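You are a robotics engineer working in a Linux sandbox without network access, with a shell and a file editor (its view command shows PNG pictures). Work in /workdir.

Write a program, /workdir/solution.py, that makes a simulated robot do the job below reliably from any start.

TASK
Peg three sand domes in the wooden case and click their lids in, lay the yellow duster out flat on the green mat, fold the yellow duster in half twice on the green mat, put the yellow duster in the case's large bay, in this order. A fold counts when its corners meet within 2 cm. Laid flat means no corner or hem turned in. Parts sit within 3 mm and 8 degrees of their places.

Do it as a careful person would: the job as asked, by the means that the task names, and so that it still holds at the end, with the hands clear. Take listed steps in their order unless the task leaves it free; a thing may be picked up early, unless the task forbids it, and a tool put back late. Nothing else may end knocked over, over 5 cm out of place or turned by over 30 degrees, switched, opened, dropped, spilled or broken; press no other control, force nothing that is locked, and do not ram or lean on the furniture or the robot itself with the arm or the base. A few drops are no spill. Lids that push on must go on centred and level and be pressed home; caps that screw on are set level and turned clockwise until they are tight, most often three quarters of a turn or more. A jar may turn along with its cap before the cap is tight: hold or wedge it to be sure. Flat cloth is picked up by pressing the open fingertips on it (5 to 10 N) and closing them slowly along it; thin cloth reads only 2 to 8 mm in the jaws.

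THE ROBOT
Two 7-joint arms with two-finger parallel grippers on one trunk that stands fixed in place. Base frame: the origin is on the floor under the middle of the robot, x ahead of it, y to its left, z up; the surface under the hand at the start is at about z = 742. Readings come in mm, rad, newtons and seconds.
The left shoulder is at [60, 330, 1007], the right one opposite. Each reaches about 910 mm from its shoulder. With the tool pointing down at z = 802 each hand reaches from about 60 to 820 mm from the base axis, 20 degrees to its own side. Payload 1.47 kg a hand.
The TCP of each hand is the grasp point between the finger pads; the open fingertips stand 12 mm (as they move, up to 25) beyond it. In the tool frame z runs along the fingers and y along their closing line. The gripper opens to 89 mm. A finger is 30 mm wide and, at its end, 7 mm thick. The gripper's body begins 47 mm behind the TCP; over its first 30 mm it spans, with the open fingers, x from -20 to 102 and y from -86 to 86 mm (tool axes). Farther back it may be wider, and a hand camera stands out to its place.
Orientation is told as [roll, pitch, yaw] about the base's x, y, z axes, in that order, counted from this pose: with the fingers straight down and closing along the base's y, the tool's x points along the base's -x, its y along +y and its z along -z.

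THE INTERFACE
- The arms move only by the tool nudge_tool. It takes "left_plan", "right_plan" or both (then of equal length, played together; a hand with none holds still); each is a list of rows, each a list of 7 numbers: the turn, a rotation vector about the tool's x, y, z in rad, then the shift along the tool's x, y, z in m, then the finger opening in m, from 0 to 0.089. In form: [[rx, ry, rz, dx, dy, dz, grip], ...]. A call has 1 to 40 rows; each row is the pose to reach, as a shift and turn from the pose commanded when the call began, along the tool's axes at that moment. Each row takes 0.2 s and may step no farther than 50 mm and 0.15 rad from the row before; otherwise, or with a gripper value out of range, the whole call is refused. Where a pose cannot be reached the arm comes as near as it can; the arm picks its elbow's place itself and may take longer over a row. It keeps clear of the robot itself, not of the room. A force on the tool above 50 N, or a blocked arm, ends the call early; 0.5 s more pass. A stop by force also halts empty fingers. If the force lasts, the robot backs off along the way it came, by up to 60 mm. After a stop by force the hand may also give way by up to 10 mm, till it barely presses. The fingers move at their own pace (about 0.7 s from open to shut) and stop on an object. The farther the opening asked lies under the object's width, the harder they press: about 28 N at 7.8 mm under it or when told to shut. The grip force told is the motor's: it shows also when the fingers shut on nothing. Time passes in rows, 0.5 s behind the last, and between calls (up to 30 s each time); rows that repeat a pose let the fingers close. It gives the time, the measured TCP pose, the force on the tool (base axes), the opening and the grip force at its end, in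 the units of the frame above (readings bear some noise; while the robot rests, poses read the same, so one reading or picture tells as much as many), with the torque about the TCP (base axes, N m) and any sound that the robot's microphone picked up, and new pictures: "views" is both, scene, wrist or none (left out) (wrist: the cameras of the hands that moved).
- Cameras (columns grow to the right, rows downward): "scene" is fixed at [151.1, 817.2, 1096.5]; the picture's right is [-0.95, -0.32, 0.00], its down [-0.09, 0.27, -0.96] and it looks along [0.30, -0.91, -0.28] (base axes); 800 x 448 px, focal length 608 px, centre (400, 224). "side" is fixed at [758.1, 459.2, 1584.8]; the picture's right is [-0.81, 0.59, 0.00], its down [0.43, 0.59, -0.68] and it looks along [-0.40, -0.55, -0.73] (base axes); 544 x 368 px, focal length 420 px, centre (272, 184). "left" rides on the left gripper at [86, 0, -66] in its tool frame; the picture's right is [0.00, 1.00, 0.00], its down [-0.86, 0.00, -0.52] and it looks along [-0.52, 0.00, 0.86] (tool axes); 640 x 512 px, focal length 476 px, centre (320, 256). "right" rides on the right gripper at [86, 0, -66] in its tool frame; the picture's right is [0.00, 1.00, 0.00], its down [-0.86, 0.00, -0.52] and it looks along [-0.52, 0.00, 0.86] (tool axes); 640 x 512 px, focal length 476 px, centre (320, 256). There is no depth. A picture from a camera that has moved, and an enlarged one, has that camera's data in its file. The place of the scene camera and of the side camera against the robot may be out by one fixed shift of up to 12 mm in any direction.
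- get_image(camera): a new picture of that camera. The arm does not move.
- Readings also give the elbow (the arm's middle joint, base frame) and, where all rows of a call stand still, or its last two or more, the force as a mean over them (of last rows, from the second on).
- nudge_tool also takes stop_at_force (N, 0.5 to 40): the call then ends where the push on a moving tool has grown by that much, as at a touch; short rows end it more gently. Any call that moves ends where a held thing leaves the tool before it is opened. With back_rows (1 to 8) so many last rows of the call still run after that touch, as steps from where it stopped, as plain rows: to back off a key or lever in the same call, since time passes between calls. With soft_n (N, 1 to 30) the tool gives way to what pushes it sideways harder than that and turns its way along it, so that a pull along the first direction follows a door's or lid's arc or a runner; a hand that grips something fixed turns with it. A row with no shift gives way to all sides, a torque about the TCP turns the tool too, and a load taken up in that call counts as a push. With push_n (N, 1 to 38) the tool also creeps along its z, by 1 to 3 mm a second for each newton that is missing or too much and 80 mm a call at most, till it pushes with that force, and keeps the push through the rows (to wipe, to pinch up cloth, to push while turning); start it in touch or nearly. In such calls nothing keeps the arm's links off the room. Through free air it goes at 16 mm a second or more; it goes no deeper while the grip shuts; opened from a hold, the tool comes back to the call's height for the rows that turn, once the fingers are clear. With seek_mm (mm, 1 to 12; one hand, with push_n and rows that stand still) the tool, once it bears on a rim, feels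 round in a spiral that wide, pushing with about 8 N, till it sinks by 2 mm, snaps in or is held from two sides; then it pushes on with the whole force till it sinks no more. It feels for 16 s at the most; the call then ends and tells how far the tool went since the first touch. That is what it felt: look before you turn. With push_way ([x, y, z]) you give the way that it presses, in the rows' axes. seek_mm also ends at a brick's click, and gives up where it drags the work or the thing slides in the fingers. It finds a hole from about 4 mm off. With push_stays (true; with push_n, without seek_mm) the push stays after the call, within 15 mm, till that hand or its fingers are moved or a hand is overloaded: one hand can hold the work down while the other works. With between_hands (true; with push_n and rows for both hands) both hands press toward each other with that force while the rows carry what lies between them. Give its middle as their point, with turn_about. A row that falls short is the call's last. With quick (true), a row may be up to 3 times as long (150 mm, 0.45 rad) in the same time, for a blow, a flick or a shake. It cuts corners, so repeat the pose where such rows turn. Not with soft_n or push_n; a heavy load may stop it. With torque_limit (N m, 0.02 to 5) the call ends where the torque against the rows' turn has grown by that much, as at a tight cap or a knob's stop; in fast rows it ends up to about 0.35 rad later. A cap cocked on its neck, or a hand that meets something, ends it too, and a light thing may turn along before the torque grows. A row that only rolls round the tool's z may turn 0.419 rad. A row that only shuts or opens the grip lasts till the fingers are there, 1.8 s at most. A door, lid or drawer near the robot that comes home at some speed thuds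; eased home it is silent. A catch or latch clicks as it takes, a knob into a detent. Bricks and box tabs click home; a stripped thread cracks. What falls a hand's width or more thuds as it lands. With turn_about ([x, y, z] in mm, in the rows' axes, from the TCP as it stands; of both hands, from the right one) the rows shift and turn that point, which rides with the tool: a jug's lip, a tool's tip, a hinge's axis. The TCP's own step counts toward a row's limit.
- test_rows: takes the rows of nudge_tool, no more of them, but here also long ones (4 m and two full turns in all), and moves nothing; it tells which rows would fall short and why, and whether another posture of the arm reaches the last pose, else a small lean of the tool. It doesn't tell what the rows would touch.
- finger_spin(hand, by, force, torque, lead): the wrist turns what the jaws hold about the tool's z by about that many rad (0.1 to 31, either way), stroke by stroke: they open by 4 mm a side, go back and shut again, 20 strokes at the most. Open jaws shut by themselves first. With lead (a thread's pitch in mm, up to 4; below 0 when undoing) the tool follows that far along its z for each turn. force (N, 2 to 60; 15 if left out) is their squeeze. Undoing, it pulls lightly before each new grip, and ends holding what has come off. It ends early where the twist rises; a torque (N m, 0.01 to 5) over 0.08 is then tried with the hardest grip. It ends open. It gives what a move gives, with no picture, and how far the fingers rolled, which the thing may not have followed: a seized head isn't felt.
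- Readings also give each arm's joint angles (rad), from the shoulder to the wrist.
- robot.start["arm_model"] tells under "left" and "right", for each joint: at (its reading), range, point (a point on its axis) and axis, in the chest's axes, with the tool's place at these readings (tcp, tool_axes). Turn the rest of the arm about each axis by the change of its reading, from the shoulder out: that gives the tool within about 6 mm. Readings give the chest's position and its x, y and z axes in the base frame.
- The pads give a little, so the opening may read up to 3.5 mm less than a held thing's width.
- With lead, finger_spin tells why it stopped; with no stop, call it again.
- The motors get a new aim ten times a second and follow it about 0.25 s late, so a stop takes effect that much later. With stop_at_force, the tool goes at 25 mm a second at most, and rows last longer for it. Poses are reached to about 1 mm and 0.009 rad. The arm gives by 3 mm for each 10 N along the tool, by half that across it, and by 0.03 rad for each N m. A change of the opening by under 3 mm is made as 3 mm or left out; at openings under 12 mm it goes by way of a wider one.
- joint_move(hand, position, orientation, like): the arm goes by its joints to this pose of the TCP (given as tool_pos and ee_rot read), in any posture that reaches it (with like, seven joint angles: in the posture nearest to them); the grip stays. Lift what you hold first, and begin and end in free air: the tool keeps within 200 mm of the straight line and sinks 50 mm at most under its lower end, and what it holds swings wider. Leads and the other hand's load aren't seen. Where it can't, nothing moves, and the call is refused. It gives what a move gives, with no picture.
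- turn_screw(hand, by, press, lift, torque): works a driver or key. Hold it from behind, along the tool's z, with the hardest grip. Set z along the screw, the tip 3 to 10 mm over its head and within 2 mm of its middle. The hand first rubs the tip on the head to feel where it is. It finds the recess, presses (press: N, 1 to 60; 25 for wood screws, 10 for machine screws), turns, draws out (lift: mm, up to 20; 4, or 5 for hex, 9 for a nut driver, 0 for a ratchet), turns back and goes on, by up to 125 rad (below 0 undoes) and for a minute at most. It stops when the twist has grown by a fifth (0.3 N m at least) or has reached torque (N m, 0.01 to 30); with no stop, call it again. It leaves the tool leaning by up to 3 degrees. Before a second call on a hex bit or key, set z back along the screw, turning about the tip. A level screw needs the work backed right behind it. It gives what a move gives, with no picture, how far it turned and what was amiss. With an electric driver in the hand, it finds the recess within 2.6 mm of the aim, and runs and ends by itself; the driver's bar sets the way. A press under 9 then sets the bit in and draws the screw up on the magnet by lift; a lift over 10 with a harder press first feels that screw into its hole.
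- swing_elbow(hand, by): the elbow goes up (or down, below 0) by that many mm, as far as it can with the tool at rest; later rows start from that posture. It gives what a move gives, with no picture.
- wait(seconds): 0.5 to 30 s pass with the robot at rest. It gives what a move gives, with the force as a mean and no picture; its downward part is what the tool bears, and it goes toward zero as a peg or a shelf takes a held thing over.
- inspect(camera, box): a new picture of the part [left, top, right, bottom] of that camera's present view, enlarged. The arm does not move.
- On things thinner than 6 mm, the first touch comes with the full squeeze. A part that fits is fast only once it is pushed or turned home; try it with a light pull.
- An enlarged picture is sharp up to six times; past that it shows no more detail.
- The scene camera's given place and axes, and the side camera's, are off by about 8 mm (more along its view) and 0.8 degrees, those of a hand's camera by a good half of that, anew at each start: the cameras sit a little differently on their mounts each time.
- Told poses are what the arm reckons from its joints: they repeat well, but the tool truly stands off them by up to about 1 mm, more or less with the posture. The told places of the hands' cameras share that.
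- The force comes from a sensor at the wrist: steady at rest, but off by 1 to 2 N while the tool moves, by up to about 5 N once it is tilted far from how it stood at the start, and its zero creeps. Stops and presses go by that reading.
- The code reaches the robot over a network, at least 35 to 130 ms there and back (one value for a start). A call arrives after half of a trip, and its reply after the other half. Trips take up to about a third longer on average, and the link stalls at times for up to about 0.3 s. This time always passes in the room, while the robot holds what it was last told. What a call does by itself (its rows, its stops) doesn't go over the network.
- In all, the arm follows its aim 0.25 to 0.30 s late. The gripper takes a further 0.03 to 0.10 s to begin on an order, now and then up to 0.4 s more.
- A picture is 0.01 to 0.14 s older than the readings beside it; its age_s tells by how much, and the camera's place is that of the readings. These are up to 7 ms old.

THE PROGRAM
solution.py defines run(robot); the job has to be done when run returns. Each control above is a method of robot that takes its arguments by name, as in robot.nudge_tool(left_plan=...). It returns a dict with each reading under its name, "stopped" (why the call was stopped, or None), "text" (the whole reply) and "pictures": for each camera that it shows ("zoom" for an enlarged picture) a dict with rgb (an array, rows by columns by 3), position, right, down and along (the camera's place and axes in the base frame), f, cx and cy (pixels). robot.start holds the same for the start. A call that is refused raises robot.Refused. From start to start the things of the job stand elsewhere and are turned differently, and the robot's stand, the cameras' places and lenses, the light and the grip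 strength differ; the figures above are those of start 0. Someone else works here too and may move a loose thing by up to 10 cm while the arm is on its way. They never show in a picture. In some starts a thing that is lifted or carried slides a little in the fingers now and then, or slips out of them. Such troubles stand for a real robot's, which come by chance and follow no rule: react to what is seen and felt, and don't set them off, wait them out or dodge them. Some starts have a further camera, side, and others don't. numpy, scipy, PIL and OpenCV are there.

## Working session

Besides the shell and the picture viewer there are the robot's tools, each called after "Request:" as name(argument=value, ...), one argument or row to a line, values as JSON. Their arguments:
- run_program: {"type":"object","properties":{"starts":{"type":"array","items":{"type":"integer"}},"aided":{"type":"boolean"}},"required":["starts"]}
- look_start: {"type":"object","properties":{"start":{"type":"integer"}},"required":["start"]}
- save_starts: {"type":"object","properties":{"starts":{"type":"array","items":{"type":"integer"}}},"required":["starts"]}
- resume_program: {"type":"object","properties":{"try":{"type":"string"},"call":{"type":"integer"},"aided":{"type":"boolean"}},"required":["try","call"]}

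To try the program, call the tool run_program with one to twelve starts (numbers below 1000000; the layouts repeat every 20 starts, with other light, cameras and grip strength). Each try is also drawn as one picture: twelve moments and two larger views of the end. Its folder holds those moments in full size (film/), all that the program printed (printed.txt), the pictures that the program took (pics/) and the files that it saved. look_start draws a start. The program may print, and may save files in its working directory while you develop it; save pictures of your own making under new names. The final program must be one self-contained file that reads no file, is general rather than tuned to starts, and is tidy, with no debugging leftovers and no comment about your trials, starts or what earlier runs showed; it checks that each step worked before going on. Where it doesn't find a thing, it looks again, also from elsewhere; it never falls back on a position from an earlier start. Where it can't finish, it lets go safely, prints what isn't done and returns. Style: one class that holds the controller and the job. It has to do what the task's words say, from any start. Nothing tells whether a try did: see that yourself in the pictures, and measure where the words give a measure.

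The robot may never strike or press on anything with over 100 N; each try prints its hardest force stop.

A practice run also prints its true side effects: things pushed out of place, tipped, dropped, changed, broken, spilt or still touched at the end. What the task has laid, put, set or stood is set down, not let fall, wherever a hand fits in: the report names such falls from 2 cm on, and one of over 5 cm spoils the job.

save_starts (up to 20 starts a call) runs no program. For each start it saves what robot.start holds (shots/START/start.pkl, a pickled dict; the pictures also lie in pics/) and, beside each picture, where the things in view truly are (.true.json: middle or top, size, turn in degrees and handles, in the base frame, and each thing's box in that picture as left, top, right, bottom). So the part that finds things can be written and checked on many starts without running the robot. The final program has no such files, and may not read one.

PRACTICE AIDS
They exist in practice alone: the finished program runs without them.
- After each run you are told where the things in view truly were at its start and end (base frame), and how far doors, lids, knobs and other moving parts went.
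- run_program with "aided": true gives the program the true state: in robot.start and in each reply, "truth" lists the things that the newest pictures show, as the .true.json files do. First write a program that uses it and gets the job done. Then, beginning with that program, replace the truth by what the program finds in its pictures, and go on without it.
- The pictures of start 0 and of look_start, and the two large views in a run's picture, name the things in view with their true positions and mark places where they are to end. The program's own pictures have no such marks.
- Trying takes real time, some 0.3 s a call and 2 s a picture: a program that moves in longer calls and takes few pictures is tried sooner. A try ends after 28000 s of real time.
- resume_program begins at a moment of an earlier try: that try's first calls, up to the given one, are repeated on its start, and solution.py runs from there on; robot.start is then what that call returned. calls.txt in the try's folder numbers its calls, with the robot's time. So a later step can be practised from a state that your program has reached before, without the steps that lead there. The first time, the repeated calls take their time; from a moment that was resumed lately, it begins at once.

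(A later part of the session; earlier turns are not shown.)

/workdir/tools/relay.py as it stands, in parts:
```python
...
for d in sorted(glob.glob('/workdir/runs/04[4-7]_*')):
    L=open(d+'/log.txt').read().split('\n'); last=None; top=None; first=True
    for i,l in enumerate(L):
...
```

```bash
cd /workdir; cat src/d_1parts.py src/x_parts.py
```

```text
    # ------------------------------------------------------------------ domes and lids: taking them up

    def clearance(self, points):
        """How far points lie from the mat, the board, and the case with its pegs and pegged domes."""
        z, (x, y) = points[..., 2], np.moveaxis(local(points, self.case), -1, 0)
        bays = np.minimum(*(outside(abs(x - middle) - half, abs(y) - BAY_HALF, CASE_FLOOR - z)
                            for middle, half in ((BAY_OFFSET, BAY_HALF), (PEG_OFFSET, PEG_BAY_HALF))))
        gaps = [z - TABLE, np.maximum(outside(abs(x) - CASE_HALF[0], abs(y) - CASE_HALF[1], z - CASE_TOP), -bays)]
        for row, pegged in zip(PEG_ROW, self.pegged):
            radius, top = (21, DOME.seat + DOME.foot) if pegged else (PEG.radius, PEG_TOP)
            gaps.append(outside(np.hypot(x - PEG_OFFSET, y - row) - radius, z - top))
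        if self.board is not None:
            gaps.append(outside(*np.moveaxis(abs(local(points, self.board)) - BOARD_HALF, -1, 0), z - BOARD_TOP))
        return np.min(gaps, 0)

    def crowding(self, points, but):
        """How far points lie from the loose things, all but the one at this place."""
        gaps = [np.full(points.shape[:-1], 99.0)]
        for solid in (DOME, LID):
            gaps += [norm(points - p) - 1.3 * solid.radius for p in self.loose[solid.kind] if norm(p - but) > solid.radius + 8]
        return np.min(gaps, 0)

    def look_at(self, aim, tilt):
        """Takes the left camera to where it sees a thing from above, or that much aslant, with nothing in the way."""
        easy, options = self.easy_yaw('left', aim), []
        for yaw in easy + np.arange(-6, 7) * 0.42:
            place, attitude = self.view_pose('left', aim, 170 if tilt else 220, yaw, tilt)
            eye = unit(place + axes_of(attitude) @ CAMERA - aim)
            sight = aim + np.linspace(12, 60, 13)[:, None] * eye
            room = min(self.clearance(sight).min(), self.crowding(sight, aim).min(), LID.radius + 3)
            options.append((0.5 * abs(yaw - easy) + 0.5 * abs(yaw - self.attitude['left'][0]) + 12 * abs(np.arccos(eye[2]) - tilt)
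                            - room + self.misfit('left', place[None], attitude[None])[0], place, attitude))
        self.travel({'left': (*min(options, key=lambda option: option[0])[1:], 89)}, 830)

    def examine(self, solid, guess):
        """The pose of a dome or lid near guess, from a look from above and one aslant; None if there is none."""
        reach = 0.5 * solid.radius + 8
        self.look_at(guess, 0)
        wide = self.picture('left', solid.kind + 'wide')
        self.case = self.refine_box(wide, CASE_HALF, CASE_TOP, self.case)
        if self.board is not None:
            self.board = self.refine_box(wide, BOARD_HALF, BOARD_TOP, self.board)
        pics = [self.zoom('left', guess, 1.2 * solid.radius + reach, solid.kind + 'top')]
        part = self.fit(solid, pics, guess, reach)
        self.tell('top', part)  #dbg
        if part.match < 0.3:
            return None
        guess = on_plane(pics[0], project(pics[0], part.centre), guess[2])
        self.look_at(guess, CAMERA_TILT)
        pics.append(self.zoom('left', guess, 1.2 * solid.radius + 9, solid.kind + 'side'))
        part = self.fit(solid, pics, guess, 7)
        self.tell('both', part)  #dbg
        gap = self.clearance(part.centre - UP * solid.foot)
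        if part.tilt < 0.06 and abs(gap) < 2:
            part.centre = part.centre - UP * gap
        return part if part.match > 0.42 else None

    def plan_grasp(self, part):
        """How the fingers can close on a part: along its axis if it stands, else from straight above, and then best
        across its axis, with the part at the pads' corner over which the hand will tip to stand it up.
        The hand leans only as far as the arm needs it to."""
        solid, stands = part.solid, part.tilt < 0.5
        easy = self.easy_yaw('left', part.centre)
        shape = np.r_[finger_points(solid.opening), finger_points(solid.width)]
        yaws, offsets, depths = np.array(list(itertools.product(
            easy + wrap(self.case[2] - easy, np.pi / 32) + np.arange(-27, 28) * np.pi / 32,
            np.linspace(-1, 1, 9) * (9.0 if solid is LID else 4), solid.depths if stands else (5.6, 4.9, 4.2, 3.5)))).T
        cost = 0.15 * abs(yaws - easy) + 0.9 * (depths.max() - depths)
        if stands:
            cost += 0.1 * abs(offsets)
        else:
            askew = abs(wrap(yaws + np.pi - bearing(part.axis)))
            cost += np.minimum(3 * askew + 0.6 * (offsets - offsets.min()), 4 + 0.1 * abs(offsets))
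        for pitch, inward in ((0, 0), (0.1, 0), (-0.1, 0), (0, 0.06), (0.2, 0), (-0.2, 0), (0, 0.12), (0.3, 0), (-0.3, 0), (0.45, 0)):
            attitudes = np.c_[yaws, pitch * heading(yaws).T + inward * heading(easy) - unit(part.axis[:2]) * part.tilt * stands]
            axes = axes_of(attitudes)
            places = part.centre - offsets[:, None] * axes[..., 0] + (depths - tip_length(solid.width))[:, None] * axes[..., 2]
            reached = np.flatnonzero(self.misfit('left', places, attitudes, 145) == 0)
            points = places[reached, None] + shape @ axes[reached].transpose(0, 2, 1)
            gaps = self.clearance(points).min(1)
            if (gaps > 0.5).any():
                crowded = np.maximum(8 - self.crowding(points, part.centre).min(1), 0)
                k = reached[np.argmin(cost[reached] + 0.6 * np.maximum(3.5 - gaps, 0) + 0.3 * crowded + 100 * (gaps <= 0.5))]
                ways = [axes[k] @ [aside, 0, -2 * solid.foot - 18] for aside in (0, 3, -3, 6, -6)]
                rooms = [min(self.clearance(places[k] + np.linspace(0.15, 1, 9)[:, None, None] * way + shape @ axes[k].T).min(), 4)
                         for way in ways]
                self.log('grasp yaw %.2f pitch %.2f %.2f off %.1f depth %.1f gap %.1f cost %.1f' % (yaws[k], pitch, inward, offsets[k], depths[k], gaps[reached == k][0], cost[k]), np.round(rooms, 1))  #dbg
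                return SimpleNamespace(place=places[k], attitude=attitudes[k], way=ways[np.argmax(rooms)], room=max(rooms))
        return None

    def make_room(self, part):
        """Pushes the board a little away from a part that lies close beside it; tells whether it did."""
        if self.board is None or self.board_pushes > 2:
            return False
        beside = local(part.centre, self.board)
        if not 0 < outside(*(abs(beside) - BOARD_HALF)) < 32:
            return False
        across = np.argmax(abs(beside) - BOARD_HALF)
        out, along = np.eye(2)[across] * np.sign(beside[across]), np.eye(2)[1 - across]
        easy = self.easy_yaw('left', part.centre)
        attitude = np.array([easy + wrap(self.board[2] + bearing(along) - easy, np.pi), 0, 0])
        for share in sorted(np.linspace(-0.8, 0.8, 17), key=abs):
            start, end = (at(placed(BOARD_HALF * (out + share * along) + out * off, self.board), TABLE + 2.5) + FINGERTIP
                          for off in (10, -4))
            points = start + finger_points(0) @ axes_of(attitude).T
            if (min(self.clearance(points).min(), self.crowding(points, part.centre).min(), norm(points - part.centre).min() - 11) > 1.5
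                    and self.misfit('left', start[None], attitude[None], 145)[0] < 10):
                self.board_pushes += 1
                self.travel({'left': (start + UP * 35, attitude, 0)}, 830)
                if not self.feel(start, 5):
                    self.feel(end, 12)
                    self.shift(['left'], 3 * unit(start - end))
                self.shift(['left'], UP * 60)
                return True
        return False

    def feel(self, place, force, step=5):
        """Moves the left hand slowly to a place; tells whether it met something on the way."""
        self.play({'left': [(place, None, None)]}, step=step, stop_at_force=force)
        return bool(self.reply['stopped'])

    def take(self, part, grasp):
        solid, axes = part.solid, axes_of(grasp.attitude)
        self.travel({'left': (grasp.place + grasp.way + UP * 8, grasp.attitude, solid.opening)}, 830)
        self.play({'left': [(grasp.place + grasp.way, None, None)]}, hold=1)
        if self.feel(grasp.place, 6) and norm(self.place['left'] - grasp.place) > 1.7:
            raise Trouble(f'the fingers met something beside a {solid.kind}')
        self.play({'left': [(None, None, solid.width + 3), (None, None, solid.width - 1), (None, None, solid.width - 8)]}, hold=2)
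        self.say('gripped %s' % np.round(self.read('left', 'tool_pos') - grasp.place, 1), ['left'])  #dbg
        if self.read('left', 'width') < solid.width - 5 or self.read('left', 'finger_force') < 4:
            raise Trouble(f'the fingers missed a {solid.kind}')
        offset = (part.centre - self.read('left', 'tool_pos')) @ axes * [1, 0, 1]
        self.held = SimpleNamespace(solid=solid, offset=offset, axis=part.axis @ axes)
        self.play({'left': [(self.place['left'] + unit(grasp.way) * 14, None, None)]}, step=7)
        self.play({'left': [(at(self.place['left'], 835 + solid.foot), None, None)]}, step=25)

    def holding_pose(self, centre, yaw):
        """The tool's pose that has the held part upright at centre."""
        axes = axes_of([yaw, 0, 0])
        axis = axes @ self.held.axis
        axes = Rotation.from_rotvec(unit(np.cross(axis, UP)) * np.arccos(np.clip(axis[2], -1, 1))).as_matrix() @ axes
        return centre - axes @ self.held.offset, attitude_of(axes, yaw)

    def set_down(self):
        """Sets the held part on bare mat, as nearly upright as the hand can tip it."""
        held, here = self.held, self.place['left']
        free = self.free[self.free[:, 0] > self.mat[0] + 100] if len(self.free) > 9 else np.array([at(here, TABLE)])
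        spot = free[np.argmin(norm(free - here) + 9 * np.maximum(abs(norm((free - self.shoulder['left'])[:, :2]) - 440) - 130, 0))]
        easy = self.easy_yaw('left', spot)
        yaws, tips = np.array(list(itertools.product(easy + np.arange(-13, 14) * 0.2, np.arange(-3, 23) * 0.05))).T
        attitudes = np.c_[yaws, -tips[:, None] * heading(yaws).T]
        axes = axes_of(attitudes)
        rise = (axes @ held.axis)[:, 2]
        radii, heights = np.concatenate(held.solid.parts).T
        under = (np.outer(np.sqrt(1 - np.minimum(rise ** 2, 1)), radii) - np.outer(rise, heights)).max(1)
        fingers = -((finger_points(held.solid.width) - held.offset) @ axes.transpose(0, 2, 1))[..., 2].min(1)
        places = spot + UP * np.maximum(under, fingers)[:, None] - axes @ held.offset
        k = np.argmin(np.arccos(np.clip(rise, -1, 1)) + 0.2 * np.maximum(fingers - under, 0) + 0.03 * abs(yaws - easy)
                      + self.misfit('left', places, attitudes))
        self.log('set down at', np.round(spot), 'yaw %.2f tip %.2f tilt %.2f drop %.1f' % (yaws[k], tips[k], np.arccos(min(rise[k], 1)), fingers[k] - under[k]))  #dbg
        middle, level = places[k] + axes[k] @ held.offset + UP * 14, attitudes[k] * [1, 0, 0]
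        self.carry(middle + UP * 10 - axes_of(level) @ held.offset, level)
        self.play({'left': [(middle - axes_of(o) @ held.offset, o, None) for o in np.linspace(level, attitudes[k], 4)[1:]]}, hold=1)
        self.feel(places[k], 3)
        self.drop_hold()

    def carry(self, place, attitude):
        """Takes the held part to a pose, gently and over all that stands on the table."""
        start = self.place['left']
        height = max(start[2], place[2], 835 + self.held.solid.foot)
        self.play({'left': [(at(start, height), None, None), (at(place, height), attitude, None), (place, None, None)]}, step=35, hold=1)

    def drop_hold(self, spare=8.0):
        """Opens the fingers a little round the held part and draws them off it."""
        solid, self.held = self.held.solid, None
        self.play({'left': [(None, None, solid.width + w) for w in (-2, 2, spare)]}, hold=2)
        self.shift(['left'], UP * (2 * solid.foot + 8), step=10)
        self.shift(['left'], UP * 35)

    # ------------------------------------------------------------------ domes and lids: putting them in

    def aim_at(self, target, place, gap):
        """Holds the part upright at a gap over a target, and looks at both until they are in line.
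        Gives the place of the target's top, and the tool's pose that has the part's foot on it."""
        held, easy = self.held, self.easy_yaw('left', place)
        yaw = easy + wrap(self.case[2] - easy, np.pi)
        for look in range(4):
            top = place + UP * target.parts[-1][-1, 1]
            pose = self.holding_pose(top + UP * (gap + held.solid.foot), yaw)
            if norm(pose[1][1:]) > held.solid.slant:
                raise Trouble(f'the {held.solid.kind} sits askew in the fingers')
            if not look:
                self.carry(*pose)
            elif norm(pose[0] - self.place['left']) < 2.5 and norm(pose[1] - self.attitude['left']) < 0.06:
                return top, pose[0] - UP * gap, pose[1]
            else:
                self.play({'left': [(*pose, None)]}, hold=1)
            here, axes = self.read('left', 'tool_pos'), self.tool_axes('left')
            centre, axis = here + axes @ held.offset, axes @ held.axis
            pics = [self.zoom('left', centre, 1.2 * held.solid.radius + 5, held.solid.kind + 'held')]
            part = self.refine(held.solid, pics, centre, axis, 0.7, 0.1)
            slid = self.fit(held.solid, pics, centre, 6, 0.7, axis)
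            self.tell('held %s' % np.round((part.centre - here) @ axes - held.offset, 1), part); self.tell('slid', slid)  #dbg
            part = slid if slid.score > 1.15 * part.score + 3 else part
            seen = self.fit_upright(target, [self.zoom('left', place, 1.2 * target.radius + 9, target.kind + 'aim')], place, 7)
            self.tell('target %s' % np.round(seen.centre - place, 1), seen)  #dbg
            if part.match < 0.25 or seen.match < 0.28:
                raise Trouble(f'the {held.solid.kind} or its place is not where it should be')
            held.offset, held.axis, place = (part.centre - here) @ axes, part.axis @ axes, at(seen.centre, place[2])
        raise Trouble(f'the {held.solid.kind} does not come in line')

    def insert(self, target, place, gap, depth, enough):
        """Lowers the held part onto or into a target, by that depth if it will go, and at least far enough.
        Where it bears on the rim, it is lifted and aimed again, a hair aside from the third time on."""
        for attempt in range(5):
            top, touch, attitude = self.aim_at(target, place, gap)
            touch = touch + at(0.5 * (attempt > 1) * heading(2.1 * attempt), 0)
            for height in (12, 8, 5, 3):
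                self.play({'left': [(touch + UP * height, attitude, None)]}, step=18, hold=1)
                self.log('  line', np.round(self.read('left', 'tool_pos') - touch, 2))  #dbg
            self.feel(touch - UP * depth, 4, step=1.5)
            self.say('in %s' % np.round(self.read('left', 'tool_pos') - touch, 1), ['left'])  #dbg
            if touch[2] - self.read('left', 'tool_pos')[2] > enough:
                return
            self.shift(['left'], UP * 15, step=8)
            place = at(top, place[2])
        raise Trouble(f'a {self.held.solid.kind} does not go in')

    def peg_dome(self, k):
        self.insert(PEG, self.peg(k), 55, PEG_TOP - CASE_FLOOR, 3.5)
        self.shift(['left'], 0, push_n=4, hold=4)
        self.drop_hold(7)
        seat, pics = at(self.peg(k), DOME.seat), []
        for tilt in (CAMERA_TILT, 0):
            self.look_at(seat + UP * DOME.foot, tilt)
            pics.append(self.zoom('left', seat, 38, 'domeseat'))
        dome = self.fit(DOME, pics, seat, 6, 0.5)
        self.tell('seat %s' % np.round(dome.centre - seat, 1), dome)  #dbg
        if dome.match > 0.3 and dome.tilt < 0.08 and norm(dome.centre[:2] - seat[:2]) < 8 and abs(dome.centre[2] - seat[2]) < 4:
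            self.pegged[k] = True

    def lid_in_collar(self, k):
        """The place of the lid in this peg's dome, once home; None if the collar shows empty."""
        seat = at(self.peg(k), DOME.seat)
        self.look_at(seat + UP * DOME.foot, 0)
        pic = self.zoom('left', seat, 34, 'lidseat')
        collar = at(self.fit_upright(DOME, [pic], seat, 7).centre, LID.seat)
        rings = collar + np.c_[heading(np.arange(24) * np.pi / 12).T, np.zeros(24)] * np.array([3.5, 7.2, 11.5])[:, None, None]
        inside, rim, around = cv2.remap(pic['rgb'][..., 1], project(pic, rings).astype(np.float32), None, cv2.INTER_LINEAR)
        self.log('collar', np.round(collar, 1), np.percentile(inside, 30), np.median(rim), around.max())  #dbg
        return collar if np.percentile(inside, 30) > 0.65 * np.median(rim) > around.max() else None

    def click_lid(self, k):
        """Sets the held lid in the collar and presses it with the shut fingertips, harder each time, until it snaps.
        The arm gives outward under a push, so the hand draws inward by as much."""
        snaps = self.snaps
        self.insert(DOME, at(self.peg(k), DOME.seat), 26, 2.6, 1.3)
        self.drop_hold()
        for force in (10, 16, 25, 0):
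            lid = self.lid_in_collar(k)
            if lid is None or self.lidded[k] or not force:
                break
            handle, easy = lid + UP * LID_HANDLE + FINGERTIP, self.easy_yaw('left', lid)
            self.travel({'left': (handle + UP * 25, np.array([easy, 0, 0]), 0)})
            self.shift(['left'], -UP * 19, step=10, hold=1)
            self.feel(handle - UP * 2, 2, step=2)
            self.say('on handle %.1f' % (self.read('left', 'tool_pos')[2] - handle[2]), ['left'])  #dbg
            self.shift(['left'], at(0.12 * force * heading(easy), 0), push_n=force, step=0.4, hold=4)
            self.say('pressed %.1f' % (self.read('left', 'tool_pos')[2] - handle[2]), ['left'])  #dbg
            height = self.read('left', 'tool_pos')[2] - handle[2]
            self.lidded[k] = bool(abs(height) < 2.5 and (self.snaps > snaps or force > 20))
            self.shift(['left'], UP * 30, step=15)
        if lid is None:
            self.lidded[k] = None

    def next_part(self, solid):
        """Examines the likely places, those that misled before last, until a dome or lid shows."""
        for guess in sorted(self.loose[solid.kind], key=lambda p: sum(norm(p - q) < 8 for q in self.mistaken))[:5]:
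            part = self.examine(solid, guess)
            if part:
                part.guess = guess
                return part
            self.mistaken.append(guess)
        return None

    def fit_parts(self, solid, done, put_in):
        """Brings a dome or a lid to each peg where it is not yet done."""
        unseen = 0
        for _ in range(self.mode['parts']):
            if None not in done or unseen > 4:
                break
            try:
                self.look_over(unseen)
                part = self.next_part(solid)
                if part is None:
                    unseen += 1
                    continue
                grasp = self.plan_grasp(part)
                if (grasp is None or grasp.room < 2.5) and self.make_room(part):
                    continue
                if grasp is None:
                    self.mistaken.append(part.guess)
                    unseen += 1
                    continue
                self.take(part, grasp)
                if part.tilt < 0.5:
                    put_in(done.index(None))
                else:
                    self.set_down()
            except Trouble as trouble:
                self.log('TROUBLE', trouble)  #dbg
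                self.recover()
        return all(done)

    def recover(self):
        """Frees the left hand: it backs off, and sets down what it still holds."""
        for _ in range(3):
            try:
                if self.held and self.read('left', 'width') < self.held.solid.width - 5:
                    self.held = None
                if not self.held:
                    self.shift(['left'], 0, grip=min(self.read('left', 'width') + 6, 89), hold=1)
                self.lift(['left'], max(850 - self.place['left'][2], 5))
                if self.held:
                    self.set_down()
                return
            except Trouble as trouble:
                self.log('TROUBLE again', trouble)  #dbg
                self.free = self.free[norm(self.free - self.fingertip('left') * [1, 1, 0] - UP * TABLE) > 60]
        raise Trouble('the left hand cannot be freed')

    def test(self):
        self.mode = dict(parts=7)
        self.survey()
        self.log('domes', self.fit_parts(DOME, self.pegged, self.peg_dome))
        if all(self.pegged): self.log('lids', self.fit_parts(LID, self.lidded, self.click_lid))
        self.travel({h: self.rest_pose(h) for h in HANDS}, 860)


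def run(robot):
    import traceback, io, contextlib
    job = Job(robot)
    with open('log.txt', 'w') as f, contextlib.redirect_stdout(f):
        try:
            job.test()
        except Exception:
            print(traceback.format_exc())
    print('real %.0f' % (time.time() - job.t0), job.pegged, job.lidded)
```

```bash
cd /workdir; ls runs | tail -40 | tr '\n' ' '; echo; grep -h "STOPPED\|TROUBLE" -r runs/04[567]*/log.txt --with-filename | cut -c1-230 | sed 's/runs\///; s/\/log.txt//' | head -70; cat tools/tr.py
```

```text
045_start80 045_start82 045_start83 045_start85 045_start86 045_start89 045_start91 045_start93 045_start94 045_start95 045_start97 045_start98 046_start100 046_start101 046_start104 046_start106 046_start107 046_start108 046_start110 046_start111 046_start112 046_start115 046_start116 046_start119 047_start120 047_start122 047_start123 047_start125 047_start126 047_start127 047_start129 047_start131 047_start133 047_start134 047_start135 047_start137 048_start104 049_start104 050_start104 051_start104 
045_start80: 264.5 STOPPED stopped in row 3 (left hand): the held thing left the tool; the commanded pose is now the measured one []
045_start80: 264.5 TROUBLE! stopped in row 3 (left hand): the held thing left the tool; the commanded pose is now the measured one
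045_start80: 558.8 TROUBLE! a hand fell short of its aim
045_start80: 683.6 STOPPED stopped in row 16 (left hand): the held thing left the tool; the commanded pose is now the measured one []
045_start80: 683.6 TROUBLE stopped in row 16 (left hand): the held thing left the tool; the commanded pose is now the measured one
045_start80: 812.7 STOPPED stopped in row 9 (right hand): the force on the tool passed its limit at 50 N (the readings are from after the stop); the commanded pose is now the measured one []
045_start80: 812.7 TROUBLE! stopped in row 9 (right hand): the force on the tool passed its limit at 50 N (the readings are from after the stop); the commanded pose is now the measured one
045_start82: 296.8 STOPPED stopped in row 9 (right hand): the force on the tool passed its limit at 50 N (the readings are from after the stop); the commanded pose is now the measured one []
045_start82: 296.8 TROUBLE! stopped in row 9 (right hand): the force on the tool passed its limit at 50 N (the readings are from after the stop); the commanded pose is now the measured one
045_start82: 551.2 STOPPED stopped in row 7 (right hand): the force on the tool passed its limit at 50 N (the readings are from after the stop); the commanded pose is now the measured one []
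045_start82: 551.2 TROUBLE! stopped in row 7 (right hand): the force on the tool passed its limit at 50 N (the readings are from after the stop); the commanded pose is now the measured one
045_start83: 256.6 STOPPED stopped in row 10 (right hand): the force on the tool passed its limit at 50 N (the readings are from after the stop); the commanded pose is now the measured one []
045_start83: 256.6 TROUBLE! stopped in row 10 (right hand): the force on the tool passed its limit at 50 N (the readings are from after the stop); the commanded pose is now the measured one
045_start83: 718.6 STOPPED stopped in row 2 (right hand): the force on the tool passed its limit at 50 N (the readings are from after the stop); the commanded pose is now the measured one []
045_start83: 718.6 TROUBLE! stopped in row 2 (right hand): the force on the tool passed its limit at 50 N (the readings are from after the stop); the commanded pose is now the measured one
045_start85: 397.2 TROUBLE! the lower corners do not lie out
045_start86: 156.8 STOPPED stopped in row 1 (left hand): the held thing left the tool; the commanded pose is now the measured one []
045_start86: 156.8 TROUBLE the duster slipped
045_start86: 437.5 STOPPED stopped in row 4 (right hand): the force on the tool passed its limit at 50 N (the readings are from after the stop); the commanded pose is now the measured one []
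045_start86: 437.5 TROUBLE! stopped in row 4 (right hand): the force on the tool passed its limit at 50 N (the readings are from after the stop); the commanded pose is now the measured one
045_start86: 660.8 STOPPED stopped in row 11 (left hand): the held thing left the tool; the commanded pose is now the measured one []
045_start86: 660.8 TROUBLE stopped in row 11 (left hand): the held thing left the tool; the commanded pose is now the measured one
045_start89: 367.2 TROUBLE! a hand fell short of its aim
045_start89: 565.8 TROUBLE a hand fell short of its aim
045_start91: 447.9 TROUBLE! a pinch missed
045_start91: 543.0 STOPPED stopped in row 9 (left hand): the force on the tool passed its limit at 50 N (the readings are from after the stop); the commanded pose is now the measured one []
045_start91: 543.0 TROUBLE! stopped in row 9 (left hand): the force on the tool passed its limit at 50 N (the readings are from after the stop); the commanded pose is now the measured one
045_start91: 545.4 TROUBLE a hand fell short of its aim
045_start93: 312.4 STOPPED stopped in row 10 (right hand): the force on the tool passed its limit at 50 N (the readings are from after the stop); the commanded pose is now the measured one []
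045_start93: 312.4 TROUBLE! stopped in row 10 (right hand): the force on the tool passed its limit at 50 N (the readings are from after the stop); the commanded pose is now the measured one
045_start94: 379.8 TROUBLE! the lower corners do not lie out
045_start95: 615.9 STOPPED stopped in row 2 (left hand): the held thing left the tool; the commanded pose is now the measured one []
045_start95: 623.2 TROUBLE! a pinch missed
045_start95: 745.9 TROUBLE! a hand fell short of its aim
045_start97: 236.4 STOPPED stopped in row 8 (right hand): the force on the tool passed its limit at 50 N (the readings are from after the stop); the commanded pose is now the measured one []
045_start97: 236.4 TROUBLE! stopped in row 8 (right hand): the force on the tool passed its limit at 50 N (the readings are from after the stop); the commanded pose is now the measured one
045_start98: 359.9 TROUBLE! a hand fell short of its aim
045_start98: 586.9 TROUBLE! a hand fell short of its aim
046_start100: 356.5 TROUBLE! the duster is out of reach
046_start101: 282.4 TROUBLE! the lower corners do not lie out
046_start104: 439.5 TROUBLE a pinch missed
046_start104: 672.4 TROUBLE! a pinch missed
046_start107: 511.5 TROUBLE! the duster's corners do not meet
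046_start107: 530.1 STOPPED stopped in row 4 (right hand): the force on the tool passed its limit at 50 N (the readings are from after the stop); the commanded pose is now the measured one []
046_start107: 530.1 TROUBLE stopped in row 4 (right hand): the force on the tool passed its limit at 50 N (the readings are from after the stop); the commanded pose is now the measured one
046_start108: 593.7 TROUBLE! the duster's corners do not meet
046_start110: 232.7 TROUBLE! a pinch missed
046_start110: 493.5 TROUBLE! the duster hangs over the rim of the bay
046_start111: 463.9 TROUBLE! the duster's corners do not meet
046_start115: 698.2 TROUBLE! a pinch missed
046_start119: 336.3 TROUBLE a hand fell short of its aim
046_start119: 369.0 STOPPED stopped in row 14 (left hand): the arm was blocked; the commanded pose is now the measured one []
046_start119: 369.0 TROUBLE stopped in row 14 (left hand): the arm was blocked; the commanded pose is now the measured one
046_start119: 687.0 TROUBLE! the duster hangs over the rim of the bay
047_start120: 428.5 STOPPED stopped in row 8 (right hand): the held thing left the tool; the commanded pose is now the measured one []
047_start120: 428.5 TROUBLE stopped in row 8 (right hand): the held thing left the tool; the commanded pose is now the measured one
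047_start120: 456.8 STOPPED stopped in row 11 (right hand): the held thing left the tool; the commanded pose is now the measured one []
047_start120: 456.8 TROUBLE stopped in row 11 (right hand): the held thing left the tool; the commanded pose is now the measured one
047_start120: 474.8 STOPPED stopped in row 8 (right hand): the held thing left the tool; the commanded pose is now the measured one []
047_start120: 474.8 TROUBLE stopped in row 8 (right hand): the held thing left the tool; the commanded pose is now the measured one
047_start120: 494.6 STOPPED stopped in row 14 (right hand): the held thing left the tool; the commanded pose is now the measured one []
047_start120: 494.6 TROUBLE stopped in row 14 (right hand): the held thing left the tool; the commanded pose is now the measured one
047_start120: 538.6 STOPPED stopped in row 6 (left hand): the arm was blocked; the commanded pose is now the measured one []
047_start120: 538.6 TROUBLE stopped in row 6 (left hand): the arm was blocked; the commanded pose is now the measured one
047_start120: 565.6 STOPPED stopped in row 13 (right hand): the held thing left the tool; the commanded pose is now the measured one []
047_start120: 565.6 TROUBLE stopped in row 13 (right hand): the held thing left the tool; the commanded pose is now the measured one
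047_start120: 617.0 STOPPED stopped in row 6 (left hand): the held thing left the tool; the commanded pose is now the measured one []
047_start120: 617.0 TROUBLE stopped in row 6 (left hand): the held thing left the tool; the commanded pose is now the measured one
047_start122: 437.4 TROUBLE! the lower corners do not lie out
047_start123: 452.8 TROUBLE! the lower corners do not lie out
import sys,json,numpy as np
d,t0,t1=sys.argv[1],float(sys.argv[2]),float(sys.argv[3]); H=sys.argv[4:] or ['left','right']
for l in open('/workdir/runs/%s/track.txt'%d):
    r=json.loads(l)
    if t0<=r['t']<=t1:
        print(r['t'],' | '.join('%s %s F%s w%.0f el%s j%s'%(h[0],np.round(r[h+'_tool_pos']).astype(int).tolist(),np.round(r[h+'_wrist_force']).astype(int).tolist(),r[h+'_width'],np.round(r[h+'_elbow']).astype(int).tolist(),np.round(r[h+'_joint angles'],1).tolist()) for h in H), [x[:200] for x in r['text'] if x and not x.startswith(('hardest','stops so','left joints','right joints'))][:2])
```

```bash
cd /workdir; grep -h "corners \[" runs/04[4567]*/log.txt --with-filename | sed 's/runs\///; s/\/log.txt//; s/array//g' | python3 -c "
import sys,re
for l in sys.stdin:
    if 'TRUE' in l: continue
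    print(re.sub(r'(\d+)\.\d+', r'\1', l.strip())[:150])
"; cat runs/051*/log.txt | cut -c1-200 | tail -32
```

```text
044_start61: 156 corners [ 365. -174.] 311 {'left': ([ 376, -186]), 'right': ([ 689, -209])}
044_start63: 380 corners [403. -60.] 335 {'left': ([408, -89]), 'right': ([740, -96])}
044_start64: 347 corners [ 365. -161.] 315 {'left': ([ 369, -189]), 'right': ([ 683, -193])}
044_start66: 533 corners [ 365. -223.] 332 {'left': ([ 355, -268]), 'right': ([ 687, -262 ])}
044_start67: 355 corners [ 381. -118.] 315 {'left': ([ 393, -130]), 'right': ([ 708, -150])}
044_start72: 262 corners [407. -72.] 314 {'left': ([ 395, -107]), 'right': ([714, -96])}
044_start75: 499 corners [429. -23.] 335 {'left': ([427, -50]), 'right': ([764, -58])}
044_start78: 483 corners [430. -10.] 317 {'left': ([419, -36]), 'right': ([731, -34])}
045_start80: 214 corners [ 365. -166.] 315 {'left': ([ 367, -194]), 'right': ([ 680, -200])}
045_start80: 483 corners [ 365. -166.] 315 {'left': ([ 353 , -198]), 'right': ([ 666, -201])}
045_start80: 746 corners [ 365. -166.] 310 {'left': ([ 347, -193]), 'right': ([ 657, -171])}
045_start82: 230 corners [408. -69.] 335 {'left': ([ 402, -114]), 'right': ([ 740, -106])}
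045_start82: 488 corners [408. -69.] 305 {'left': ([413, -95]), 'right': ([ 727, -104])}
045_start83: 191 corners [402. -72.] 310 {'left': ([ 393 , -111]), 'right': ([ 706, -110])}
045_start83: 620 corners [402. -72.] 336 {'left': ([ 405, -115 ]), 'right': ([ 741, -123])}
045_start85: 376 corners [405. -64.] 311 {'left': None, 'right': ([ 723, -106 ])}
045_start85: 386 corners [405. -64.] 311 {'left': None, 'right': ([ 721, -104])}
045_start85: 397 corners [405. -64.] 311 {'left': None, 'right': ([ 720, -102])}
045_start85: 776 corners [405. -64.] 328 {'left': ([393, -92]), 'right': ([726, -95])}
045_start86: 346 corners [ 365. -220.] 334 {'left': ([ 369, -249]), 'right': ([ 701, -256])}
045_start89: 320 corners [401. -61.] 317 {'left': ([ 406, -102]), 'right': ([715, -97])}
045_start91: 486 corners [432. -20.] 330 {'left': ([419 , -59]), 'right': ([757, -43])}
045_start93: 249 corners [ 365. -157.] 316 {'left': ([ 347, -197]), 'right': ([ 664, -191])}
045_start93: 696 corners [ 365. -157.] 335 {'left': ([ 376, -160]), 'right': ([ 712, -181])}
045_start94: 359 corners [431. -17.] 328 {'left': None, 'right': ([743, -40])}
045_start94: 369 corners [431. -17.] 328 {'left': None, 'right': None}
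045_start94: 379 corners [431. -17.] 328 {'left': ([446, -57]), 'right': None}
045_start95: 201 corners [429. -14.] 307 {'left': ([416, -37]), 'right': ([731, -23  ])}
045_start95: 692 corners [429. -14.] 331 {'left': ([423, -55]), 'right': ([760, -53])}
045_start97: 172 corners [ 365. -173.] 312 {'left': ([ 371, -203]), 'right': ([ 688 , -213])}
045_start97: 766 corners [ 365. -173.] 316 {'left': ([ 368 , -194]), 'right': ([ 685, -205 ])}
045_start98: 315 corners [429. -21.] 314 {'left': ([430, -61]), 'right': ([746, -62])}
045_start98: 536 corners [429. -21.] 328 {'left': ([428, -56]), 'right': ([763, -60])}
045_start98: 815 corners [429. -21.] 334 {'left': ([407, -44]), 'right': None}
045_start98: 827 corners [429. -21.] 334 {'left': ([405, -43]), 'right': None}
046_start100: 268 corners [ 365. -163.] 336 {'left': ([ 372, -180]), 'right': ([ 709, -194])}
046_start100: 678 corners [ 365. -163.] 307 {'left': ([ 364, -180]), 'right': ([ 677, -186])}
046_start101: 270 corners [ 365. -170.] 334 {'left': ([ 378, -196]), 'right': ([ 712, -227])}
046_start101: 282 corners [ 365. -170.] 334 {'left': ([ 379, -197]), 'right': ([ 713, -229])}
046_start104: 199 corners [ 365. -165.] 334 {'left': ([ 371, -191]), 'right': ([ 706, -201])}
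046_start106: 244 corners [ 365. -213.] 326 {'left': ([ 346 , -237]), 'right': ([ 681, -220])}
046_start107: 240 corners [ 383. -121.] 335 {'left': ([ 399, -144]), 'right': ([ 735, -165])}
046_start107: 751 corners [ 383. -121.] 333 {'left': ([ 375, -150]), 'right': ([ 710 , -151])}
046_start108: 387 corners [406. -63.] 338 {'left': ([413, -86]), 'right': ([ 742, -109])}
046_start110: 293 corners [407. -64.] 326 {'left': ([407, -98]), 'right': ([ 743, -110 ])}
046_start110: 700 corners [407. -64.] 310 {'left': ([393, -89]), 'right': ([708, -79])}
046_start111: 271 corners [430. -10.] 334 {'left': ([424, -54]), 'right': ([757, -46])}
046_start116: 197 corners [406. -67.] 324 {'left': ([406 , -95]), 'right': ([ 741, -107])}
046_start116: 676 corners [406. -67.] 337 {'left': ([431, -89]), 'right': ([ 765, -101])}
046_start119: 470 corners [ 365. -158.] 336 {'left': ([ 359, -220]), 'right': ([ 693, -209])}
047_start122: 341 corners [406. -74.] 337 {'left': ([412, -93]), 'right': ([ 749, -100])}
047_start123: 440 corners [408. -73.] 328 {'left': ([ 404, -101]), 'right': ([ 735, -127])}
047_start123: 452 corners [408. -73.] 328 {'left': ([ 404, -103]), 'right': ([ 736, -130])}
047_start125: 260 corners [406. -57.] 336 {'left': ([ 400, -117 ]), 'right': ([ 738, -107])}
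047_start126: 216 corners [ 365. -215.] 330 {'left': ([ 365, -242]), 'right': ([ 702, -263])}
047_start127: 201 corners [ 384. -114.] 323 {'left': ([ 372, -148]), 'right': ([ 706, -153 ])}
047_start127: 523 corners [ 384. -114.] 336 {'left': None, 'right': ([ 743 , -164])}
047_start127: 534 corners [ 384. -114.] 336 {'left': None, 'right': ([ 746, -173])}
047_start129: 276 corners [406. -67.] 317 {'left': ([388, -92]), 'right': ([ 703, -109 ])}
047_start133: 246 corners [ 365. -160.] 336 {'left': ([ 358, -180]), 'right': ([ 693, -183])}
047_start134: 492 corners [429. -18.] 329 {'left': ([413, -47 ]), 'right': ([748, -41])}
047_start135: 284 corners [432. -22.] 309 {'left': ([447, -53]), 'right': ([760 , -82])}
047_start135: 296 corners [432. -22.] 309 {'left': ([445, -55]), 'right': ([759, -81])}
047_start135: 639 corners [432. -22.] 312 {'left': ([436, -48]), 'right': ([748, -58 ])}
 280.5 pull 0.5 0.0 [2.9, 1.9]
 280.5 stance cost 0.00 gap 38 [[-3.94, 0.0, -0.9], [-5.51, 0.0, 0.9]]
 283.0 pull 0.2 0.0 [2.9, 1.9]
 283.0 far {'left': [682.0, -176.0], 'right': [680.0, -335.0]} {'left': [-10.0, 4.0], 'right': [-13.0, 4.0]}
 283.0 stance cost 0.01 gap 45 [[-3.94, 0.0, -0.9], [-5.51, -0.05, 0.85]]
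 284.9 pull 0.7 0.0 [2.9, 1.9]
 284.9 end l [654.2, -191.3, 787.2] o[-3.94, 0.0, -0.9] F[-0.3, -0.6, 0.2] w2.9 ff7.8
 284.9   TRUE end [[672, -176, 1], [671, -174, 3], [649, -184, 46], [658, -212, 34]]
 288.9   TRUE freed [[672, -176, 1], [671, -174, 3], [666, -165, 8], [657, -177, 29]]
 288.9 GAPS freed [[6, -3, 1], [4, -1, 3], [0, 8, 8], [-10, -4, 29]] near [3.0, 3.0, 11.0, 26.0] max 32
 290.1   TRUE back 48 [[672, -176, 1], [671, -175, 3], [671, -177, 7], [663, -187, 28]]
 291.2   TRUE back 40 [[672, -176, 1], [671, -175, 3], [676, -186, 5], [668, -195, 27]]
 292.2   TRUE back 32 [[672, -176, 1], [671, -174, 3], [680, -196, 4], [672, -203, 25]]
 293.3   TRUE back 24 [[672, -177, 1], [671, -175, 3], [684, -204, 4], [675, -212, 26]]
 293.3 end r [652.7, -318.6, 789.4] o[-5.51, -0.05, 0.85] F[-0.2, 0.0, -0.1] w1.9 ff18.8
 293.3   TRUE end [[672, -177, 1], [671, -175, 3], [684, -204, 4], [675, -212, 26]]
 297.0   TRUE freed [[672, -177, 1], [671, -175, 3], [684, -204, 4], [675, -211, 26]]
 297.0 GAPS freed [[-4, 15, 1], [-4, 17, 3], [8, -12, 4], [0, -19, 26]] near [3.0, 3.0, 25.0, 25.0] max 43
 299.8 PIC p07_raw_right
 299.8   TRUE corners [[672, -177, 743], [671, -175, 745], [684, -204, 746], [675, -211, 768]] open 0.26 top 770.0 dist [3, 31, 24, 42, 29, 42]
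 299.8 FOLDED raw [165. 156.] over [[5.0, -1.0], [8.0, 3.0]] wavy 7 blunt [6.0, 6.0, 9.0, 3.0] skew 16 rucks 28
 299.8 GAPS raw [[-4, 15, 1], [-4, 17, 3], [8, -12, 4], [0, -19, 26]] near [3.0, 3.0, 25.0, 25.0] max 43
 306.6 press r [624.8, -226.6, 770.4] o[-4.03, 0.04, 0.03] F[-0.8, -0.8, 3.7] w12.2 ff0.1
 309.4 ironed r [648.5, -207.0, 764.1] o[-4.03, 0.03, 0.03] F[-0.9, -0.7, 2.9] w73.9 ff1.2
 310.6   TRUE ironed [[672, -177, 1], [671, -174, 3], [685, -204, 1], [679, -206, 16]]
 310.6 GAPS ironed [[-5, 13, 1], [-6, 16, 3], [8, -14, 1], [2, -16, 16]] near [4.0, 4.0, 16.0, 16.0] max 35
 310.6 PIC p08_ironed_right
 313.7 PIC p09_fold2_right
 313.7   TRUE corners [[672, -177, 743], [671, -174, 745], [685, -204, 743], [679, -206, 758]] open 0.26 top 771.0 dist [3, 33, 16, 33, 29, 35]
 313.7 FOLDED fold2 [165. 156.] over [[5.0, 1.0], [9.0, 3.0]] wavy 8 blunt [6.0, 7.0, 11.0, 3.0] skew 18 rucks 0
 313.7 GAPS fold2 [[-5, 13, 1], [-6, 16, 3], [8, -14, 1], [2, -16, 16]] near [4.0, 4.0, 16.0, 16.0] max 35
 313.7 PIC p10_zfold2_right
```

```bash
cd /workdir; grep -h "STOPPED\|TROUBLE" runs/047_start1{23,25,26,27,29,31,33,34,35,37}/log.txt --with-filename | grep -v "TROUBLE.* stopped in" | cut -c1-150 | sed 's/runs\///; s/\/log.txt//'; for s in 123 131; do t=$(grep "passed its limit" runs/047_start$s/log.txt | head -1 | awk '{print $1}'); echo == $s $t; grep -B7 "passed its limit" runs/047_start$s/log.txt | head -8 | cut -c1-230; python3 tools/tr.py 047_start$s $(python3 -c "print($t-5)") $t | cut -c1-300; done
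```

```text
047_start123: 452.8 TROUBLE! the lower corners do not lie out
047_start123: 492.1 STOPPED stopped in row 2 (left hand): the held thing left the tool; the commanded pose is now the measured one []
047_start123: 575.0 STOPPED stopped in row 8 (right hand): the force on the tool passed its limit at 50 N (the readings are from after th
047_start125: 228.9 TROUBLE! a pinch missed
047_start127: 282.9 TROUBLE! the lower corners do not lie out
047_start127: 534.8 TROUBLE! the lower corners do not lie out
047_start129: 374.5 TROUBLE! the lower corners do not lie out
047_start131: 494.9 STOPPED stopped in row 6 (right hand): the force on the tool passed its limit at 50 N (the readings are from after th
047_start133: 312.7 TROUBLE! the lower corners do not lie out
047_start134: 581.9 TROUBLE! the lower corners do not lie out
047_start135: 296.7 TROUBLE! the lower corners do not lie out
047_start135: 318.1 TROUBLE a move was refused: it found no way there; nothing moved
047_start135: 319.1 TROUBLE again a hand fell short of its aim
047_start135: 320.7 TROUBLE again a hand fell short of its aim
047_start135: 321.5 TROUBLE again a hand fell short of its aim
047_start135: 322.3 TROUBLE again a hand fell short of its aim
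== 123 575.0
 560.1 spread l [380.5, -80.7, 767.3] o[-2.79, 0.01, -0.02] F[0.4, -1.7, 4.2] w48.0 ff0.0 | r [389.7, -338.4, 765.8] o[-3.12, 0.0, 0.02] F[-0.2, 2.5, 3.0] w48.8 ff0.4
 565.0 PIC p31_top_right
 565.0   TRUE corners [[372, -369, 744], [344, -66, 753], [564, -103, 743], [686, -305, 746]] open 0.8 top 773.0 dist [304, 223, 236, 320, 328, 417]
 565.0 ROUND after 58 area 84409 ('sides', [298.0, 329.0, 245.0, 304.0], 'wavy', 22, 'blunt', [12.0, 4.0, 7.0, 12.0], 'skew', 29)
 565.0 elbow right 2 [ 2. 38.]
 567.0    joints off [0.01, 0.0, -0.02, -0.01, 0.0, 0.0, -0.0]
 572.9 press l [617.4, -91.1, 768.6] o[-2.89, 0.0, -0.0] F[-0.3, 0.1, 3.4] w0.0 ff20.0 | r [672.4, -290.7, 767.4] o[-2.89, 0.0, 0.0] F[-0.9, -0.2, 4.5] w0.0 ff20.4
 575.0 STOPPED stopped in row 8 (right hand): the force on the tool passed its limit at 50 N (the readings are from after the stop); the commanded pose is now the measured one []
570.4 l [618, -89, 811] F[0, 0, 1] w0 el[280, 164, 1119] j[0.6, 1.0, -0.0, 1.0, 0.0, 1.2, 0.9] | r [672, -290, 811] F[0, 0, 0] w0 el[281, -345, 1206] j[-0.1, 0.7, 0.2, 1.6, -0.2, 0.9, -0.1] []
571.5 l [617, -92, 772] F[0, 0, 1] w0 el[284, 160, 1104] j[0.7, 1.1, -0.0, 1.0, 0.0, 1.1, 0.9] | r [672, -291, 772] F[0, 0, 0] w0 el[294, -346, 1190] j[-0.1, 0.7, 0.2, 1.6, -0.2, 0.8, -0.1] []
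572.9 l [617, -91, 769] F[0, 0, 3] w0 el[284, 159, 1103] j[0.7, 1.1, -0.0, 1.0, 0.0, 1.1, 0.9] | r [672, -291, 767] F[-1, 0, 4] w0 el[296, -346, 1188] j[-0.1, 0.7, 0.2, 1.6, -0.2, 0.8, -0.1] []
575.0 l [661, -52, 769] F[0, -1, 1] w0 el[297, 172, 1095] j[0.6, 1.1, -0.0, 0.9, -0.0, 1.1, 0.8] | r [733, -306, 766] F[0, 0, 1] w0 el[330, -344, 1132] j[-0.1, 1.0, 0.2, 1.2, -0.2, 1.0, -0.1] ['stopped in row 8 (right hand): the force on the tool passed its limit at 50 N (the readings are from after
== 131 494.9
 486.5 PIC p27_top_right
 486.5   TRUE corners [[713, 26, 755], [444, -59, 764], [523, -309, 743], [736, -290, 753]] open 0.78 top 772.0 dist [282, 263, 214, 316, 385, 372]
 486.5 ROUND after 72 area 81063 ('sides', [291.0, 242.0, 329.0, 286.0], 'wavy', 22, 'blunt', [17.0, 8.0, 15.0, 11.0], 'skew', 32)
 486.5 hem [ 738. -295.] [716.  29.] 1.46 0.0 1.0
 486.5 DO hem+1
 486.5 plan cost 0.55 gap 66
 493.2 press l [701.9, -0.5, 768.2] o[-3.07, 0.11, 0.01] F[-0.8, -0.2, 6.0] w40.3 ff1.0 | r [717.3, -271.0, 767.3] o[-2.41, 0.0, 0.0] F[-2.1, 0.2, 7.4] w40.9 ff1.1
 494.9 STOPPED stopped in row 6 (right hand): the force on the tool passed its limit at 50 N (the readings are from after the stop); the commanded pose is now the measured one []
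490.8 l [701, -1, 812] F[0, 0, 0] w40 el[304, 197, 1112] j[0.5, 1.0, -0.0, 0.9, -0.0, 1.1, 0.6] | r [716, -271, 809] F[0, 0, 0] w40 el[309, -302, 1168] j[0.1, 0.8, -0.0, 1.3, 0.0, 1.0, -0.7] []
491.8 l [701, 0, 773] F[-1, 0, 0] w40 el[309, 194, 1097] j[0.5, 1.1, -0.0, 1.0, -0.0, 1.0, 0.6] | r [715, -271, 770] F[0, 1, 0] w40 el[318, -302, 1153] j[0.1, 0.9, -0.0, 1.3, 0.0, 1.0, -0.7] []
493.2 l [702, 0, 768] F[-1, 0, 6] w40 el[310, 194, 1094] j[0.5, 1.1, -0.0, 0.9, -0.0, 1.0, 0.6] | r [717, -271, 767] F[-2, 0, 7] w41 el[319, -302, 1151] j[0.1, 0.9, -0.0, 1.3, 0.0, 0.9, -0.7] []
494.9 l [703, -12, 770] F[-1, 0, 1] w9 el[311, 190, 1085] j[0.5, 1.1, -0.0, 0.9, -0.0, 1.0, 0.6] | r [711, -264, 769] F[0, 1, 0] w9 el[313, -298, 1160] j[0.1, 0.9, -0.0, 1.4, 0.0, 0.9, -0.6] ['stopped in row 6 (right hand): the force on the tool passed its limit at 50 N (the readings are from after 
```

```bash
cd /workdir; for s in 046_start119:369.0 047_start120:538.6 046_start107:530.1; do d=${s%:*}; t=${s#*:}; echo == $d $t; grep -B5 " $t STOPPED" runs/$d/log.txt | cut -c1-200; python3 tools/tr.py $d $(python3 -c "print($t-7)") $t | cut -c1-300; done
```

```text
== 046_start119 369.0
 350.8 stance cost 1.07 gap 16 [[-4.83, 0.35, -0.5], [-4.83, 0.35, 0.3]]
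 350.8 line [[639.0, -447.0], [365.0, -414.0]] 54 True
 355.0 elbow left -6 [15. 35.]
 358.3    joints off [0.02, -0.02, -0.07, -0.0, 0.07, -0.03, -0.01]
 365.1 held l [434.7, -416.6, 769.4] o[-4.84, 0.4, -0.5] F[0.4, 0.6, 2.9] w0.0 ff21.8 | r [559.9, -443.6, 770.7] o[-4.84, 0.35, 0.3] F[-2.5, -0.8, 8.8] w0.0 ff22.5
 369.0 STOPPED stopped in row 14 (left hand): the arm was blocked; the commanded pose is now the measured one []
362.3 l [433, -416, 770] F[0, 1, 0] w0 el[232, 87, 1009] j[0.8, 1.4, 0.9, 0.7, -1.4, 0.7, -0.0] | r [558, -444, 771] F[0, -1, 2] w0 el[222, -350, 1256] j[-0.0, 0.4, -0.3, 2.2, 1.1, 0.5, 0.4] []
363.7 l [435, -417, 770] F[0, 1, 3] w0 el[229, 85, 1005] j[0.8, 1.5, 0.9, 0.7, -1.4, 0.7, -0.1] | r [558, -443, 771] F[0, -1, 2] w0 el[222, -350, 1256] j[-0.0, 0.4, -0.3, 2.2, 1.1, 0.5, 0.4] []
365.1 l [435, -417, 769] F[0, 1, 3] w0 el[229, 85, 1005] j[0.8, 1.5, 0.9, 0.7, -1.4, 0.7, -0.1] | r [560, -444, 771] F[-2, -1, 9] w0 el[223, -350, 1255] j[-0.0, 0.4, -0.3, 2.2, 1.1, 0.5, 0.4] []
369.0 l [353, -412, 770] F[0, 0, 1] w0 el[226, 90, 1064] j[0.9, 1.2, 0.7, 1.1, -1.5, 0.7, 0.4] | r [551, -442, 770] F[0, -1, 2] w0 el[219, -349, 1258] j[-0.0, 0.4, -0.3, 2.2, 1.1, 0.6, 0.5] ['stopped in row 14 (left hand): the arm was blocked; the commanded pose is now the measured one']
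== 047_start120 538.6
 531.7 press l [579.5, -180.4, 769.8] o[-4.61, 0.01, -0.15] F[-1.3, 1.1, 6.5] w40.7 ff2.1 | r [619.7, -468.7, 768.3] o[-1.46, 0.0, 0.0] F[-0.6, 1.6, 7.6] w40.3 ff1.1
 534.3 worked l [579.0, -182.0, 771.1] o[-4.61, 0.01, -0.15] F[-1.6, 0.1, 7.2] w11.9 ff1.3 | r [619.2, -469.5, 769.3] o[-1.46, 0.0, -0.0] F[-1.2, 0.4, 7.7] w11.5 ff1.2
 535.8 shut l [578.3, -181.9, 770.4] o[-4.61, 0.02, -0.15] F[-0.9, -1.1, 3.1] w2.5 ff23.5 | r [619.1, -469.2, 769.3] o[-1.46, 0.01, -0.0] F[1.0, 0.0, 3.1] w3.6 ff23.8
 536.9 short left 9.6 0.012 []
 536.9 lifted l [576.7, -181.0, 786.0] o[-4.61, 0.01, -0.15] F[1.2, -4.1, -6.9] w2.5 ff22.7 | r [618.0, -468.5, 792.5] o[-1.46, 0.0, -0.0] F[0.9, 0.3, -0.1] w3.6 ff24.2
 538.6 STOPPED stopped in row 6 (left hand): the arm was blocked; the commanded pose is now the measured one []
531.7 l [580, -180, 770] F[-1, 1, 6] w41 el[291, 160, 1088] j[0.6, 1.1, 0.4, 0.9, -0.3, 1.0, -0.6] | r [620, -469, 768] F[-1, 2, 8] w40 el[275, -344, 1212] j[0.0, 0.6, -0.3, 1.8, 0.2, 0.8, -2.1] []
534.3 l [579, -182, 771] F[-2, 0, 7] w12 el[290, 160, 1088] j[0.6, 1.1, 0.4, 0.9, -0.3, 1.0, -0.6] | r [619, -470, 769] F[-1, 0, 8] w12 el[274, -344, 1213] j[0.0, 0.6, -0.3, 1.8, 0.2, 0.8, -2.1] []
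535.8 l [578, -182, 770] F[-1, -1, 3] w2 el[290, 160, 1089] j[0.6, 1.1, 0.4, 1.0, -0.3, 1.0, -0.6] | r [619, -469, 769] F[1, 0, 3] w4 el[274, -344, 1214] j[0.0, 0.6, -0.3, 1.8, 0.2, 0.7, -2.1] []
536.9 l [577, -181, 786] F[1, -4, -7] w2 el[288, 161, 1096] j[0.6, 1.1, 0.4, 0.9, -0.3, 1.0, -0.6] | r [618, -468, 792] F[1, 0, 0] w4 el[264, -343, 1224] j[0.0, 0.6, -0.3, 1.8, 0.2, 0.8, -2.1] []
538.6 l [571, -183, 805] F[0, -2, -7] w2 el[281, 161, 1113] j[0.6, 1.0, 0.3, 1.0, -0.3, 1.0, -0.6] | r [623, -458, 930] F[1, 0, 2] w4 el[220, -341, 1258] j[0.0, 0.4, -0.3, 1.6, 0.1, 1.1, -1.9] ['stopped in row 6 (left hand): the arm was blocked; the commanded pose is now the measured one']
== 046_start107 530.1
 524.6 ROUND after 286 area 30173 ('sides', [196.0, 210.0, 147.0, 167.0], 'wavy', 31, 'blunt', [3.0, 43.0, 2.0, 1.0], 'skew', 20)
 524.6 hem [510.  11.] [551. 214.] -0.35 0.9 0.2
 524.6 hem [551. 214.] [369.  56.] -0.82 0.2 0.5
 524.6 hem [409. 216.] [510.  11.] -0.87 0.6 0.9
 524.6 DO one
 530.1 STOPPED stopped in row 4 (right hand): the force on the tool passed its limit at 50 N (the readings are from after the stop); the commanded pose is now the measured one []
524.6 l [480, 390, 1040] F[0, 0, 0] w89 el[57, 330, 1305] j[-0.1, -0.2, -0.0, 2.0, -0.0, 1.3, -0.0] | r [455, -55, 1199] F[0, 0, 0] w89 el[162, -228, 1267] j[0.7, 0.3, 0.1, 1.0, -0.4, 2.1, 2.2] []
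528.5 l [480, 390, 1040] F[0, 0, 0] w89 el[57, 330, 1305] j[-0.1, -0.2, -0.0, 2.0, -0.0, 1.3, -0.0] | r [535, 192, 862] F[0, 0, 0] w40 el[266, -153, 1130] j[0.6, 1.0, 0.4, 0.9, -0.4, 1.2, 0.0] []
530.1 l [480, 390, 1040] F[0, 0, 0] w89 el[57, 330, 1305] j[-0.1, -0.2, -0.0, 2.0, -0.0, 1.3, -0.0] | r [536, 191, 790] F[0, 0, 2] w40 el[274, -150, 1108] j[0.6, 1.1, 0.4, 1.0, -0.4, 1.1, 0.1] ['stopped in row 4 (right hand): the force on the tool passed its limit at 50 N (the readings are from afte
```

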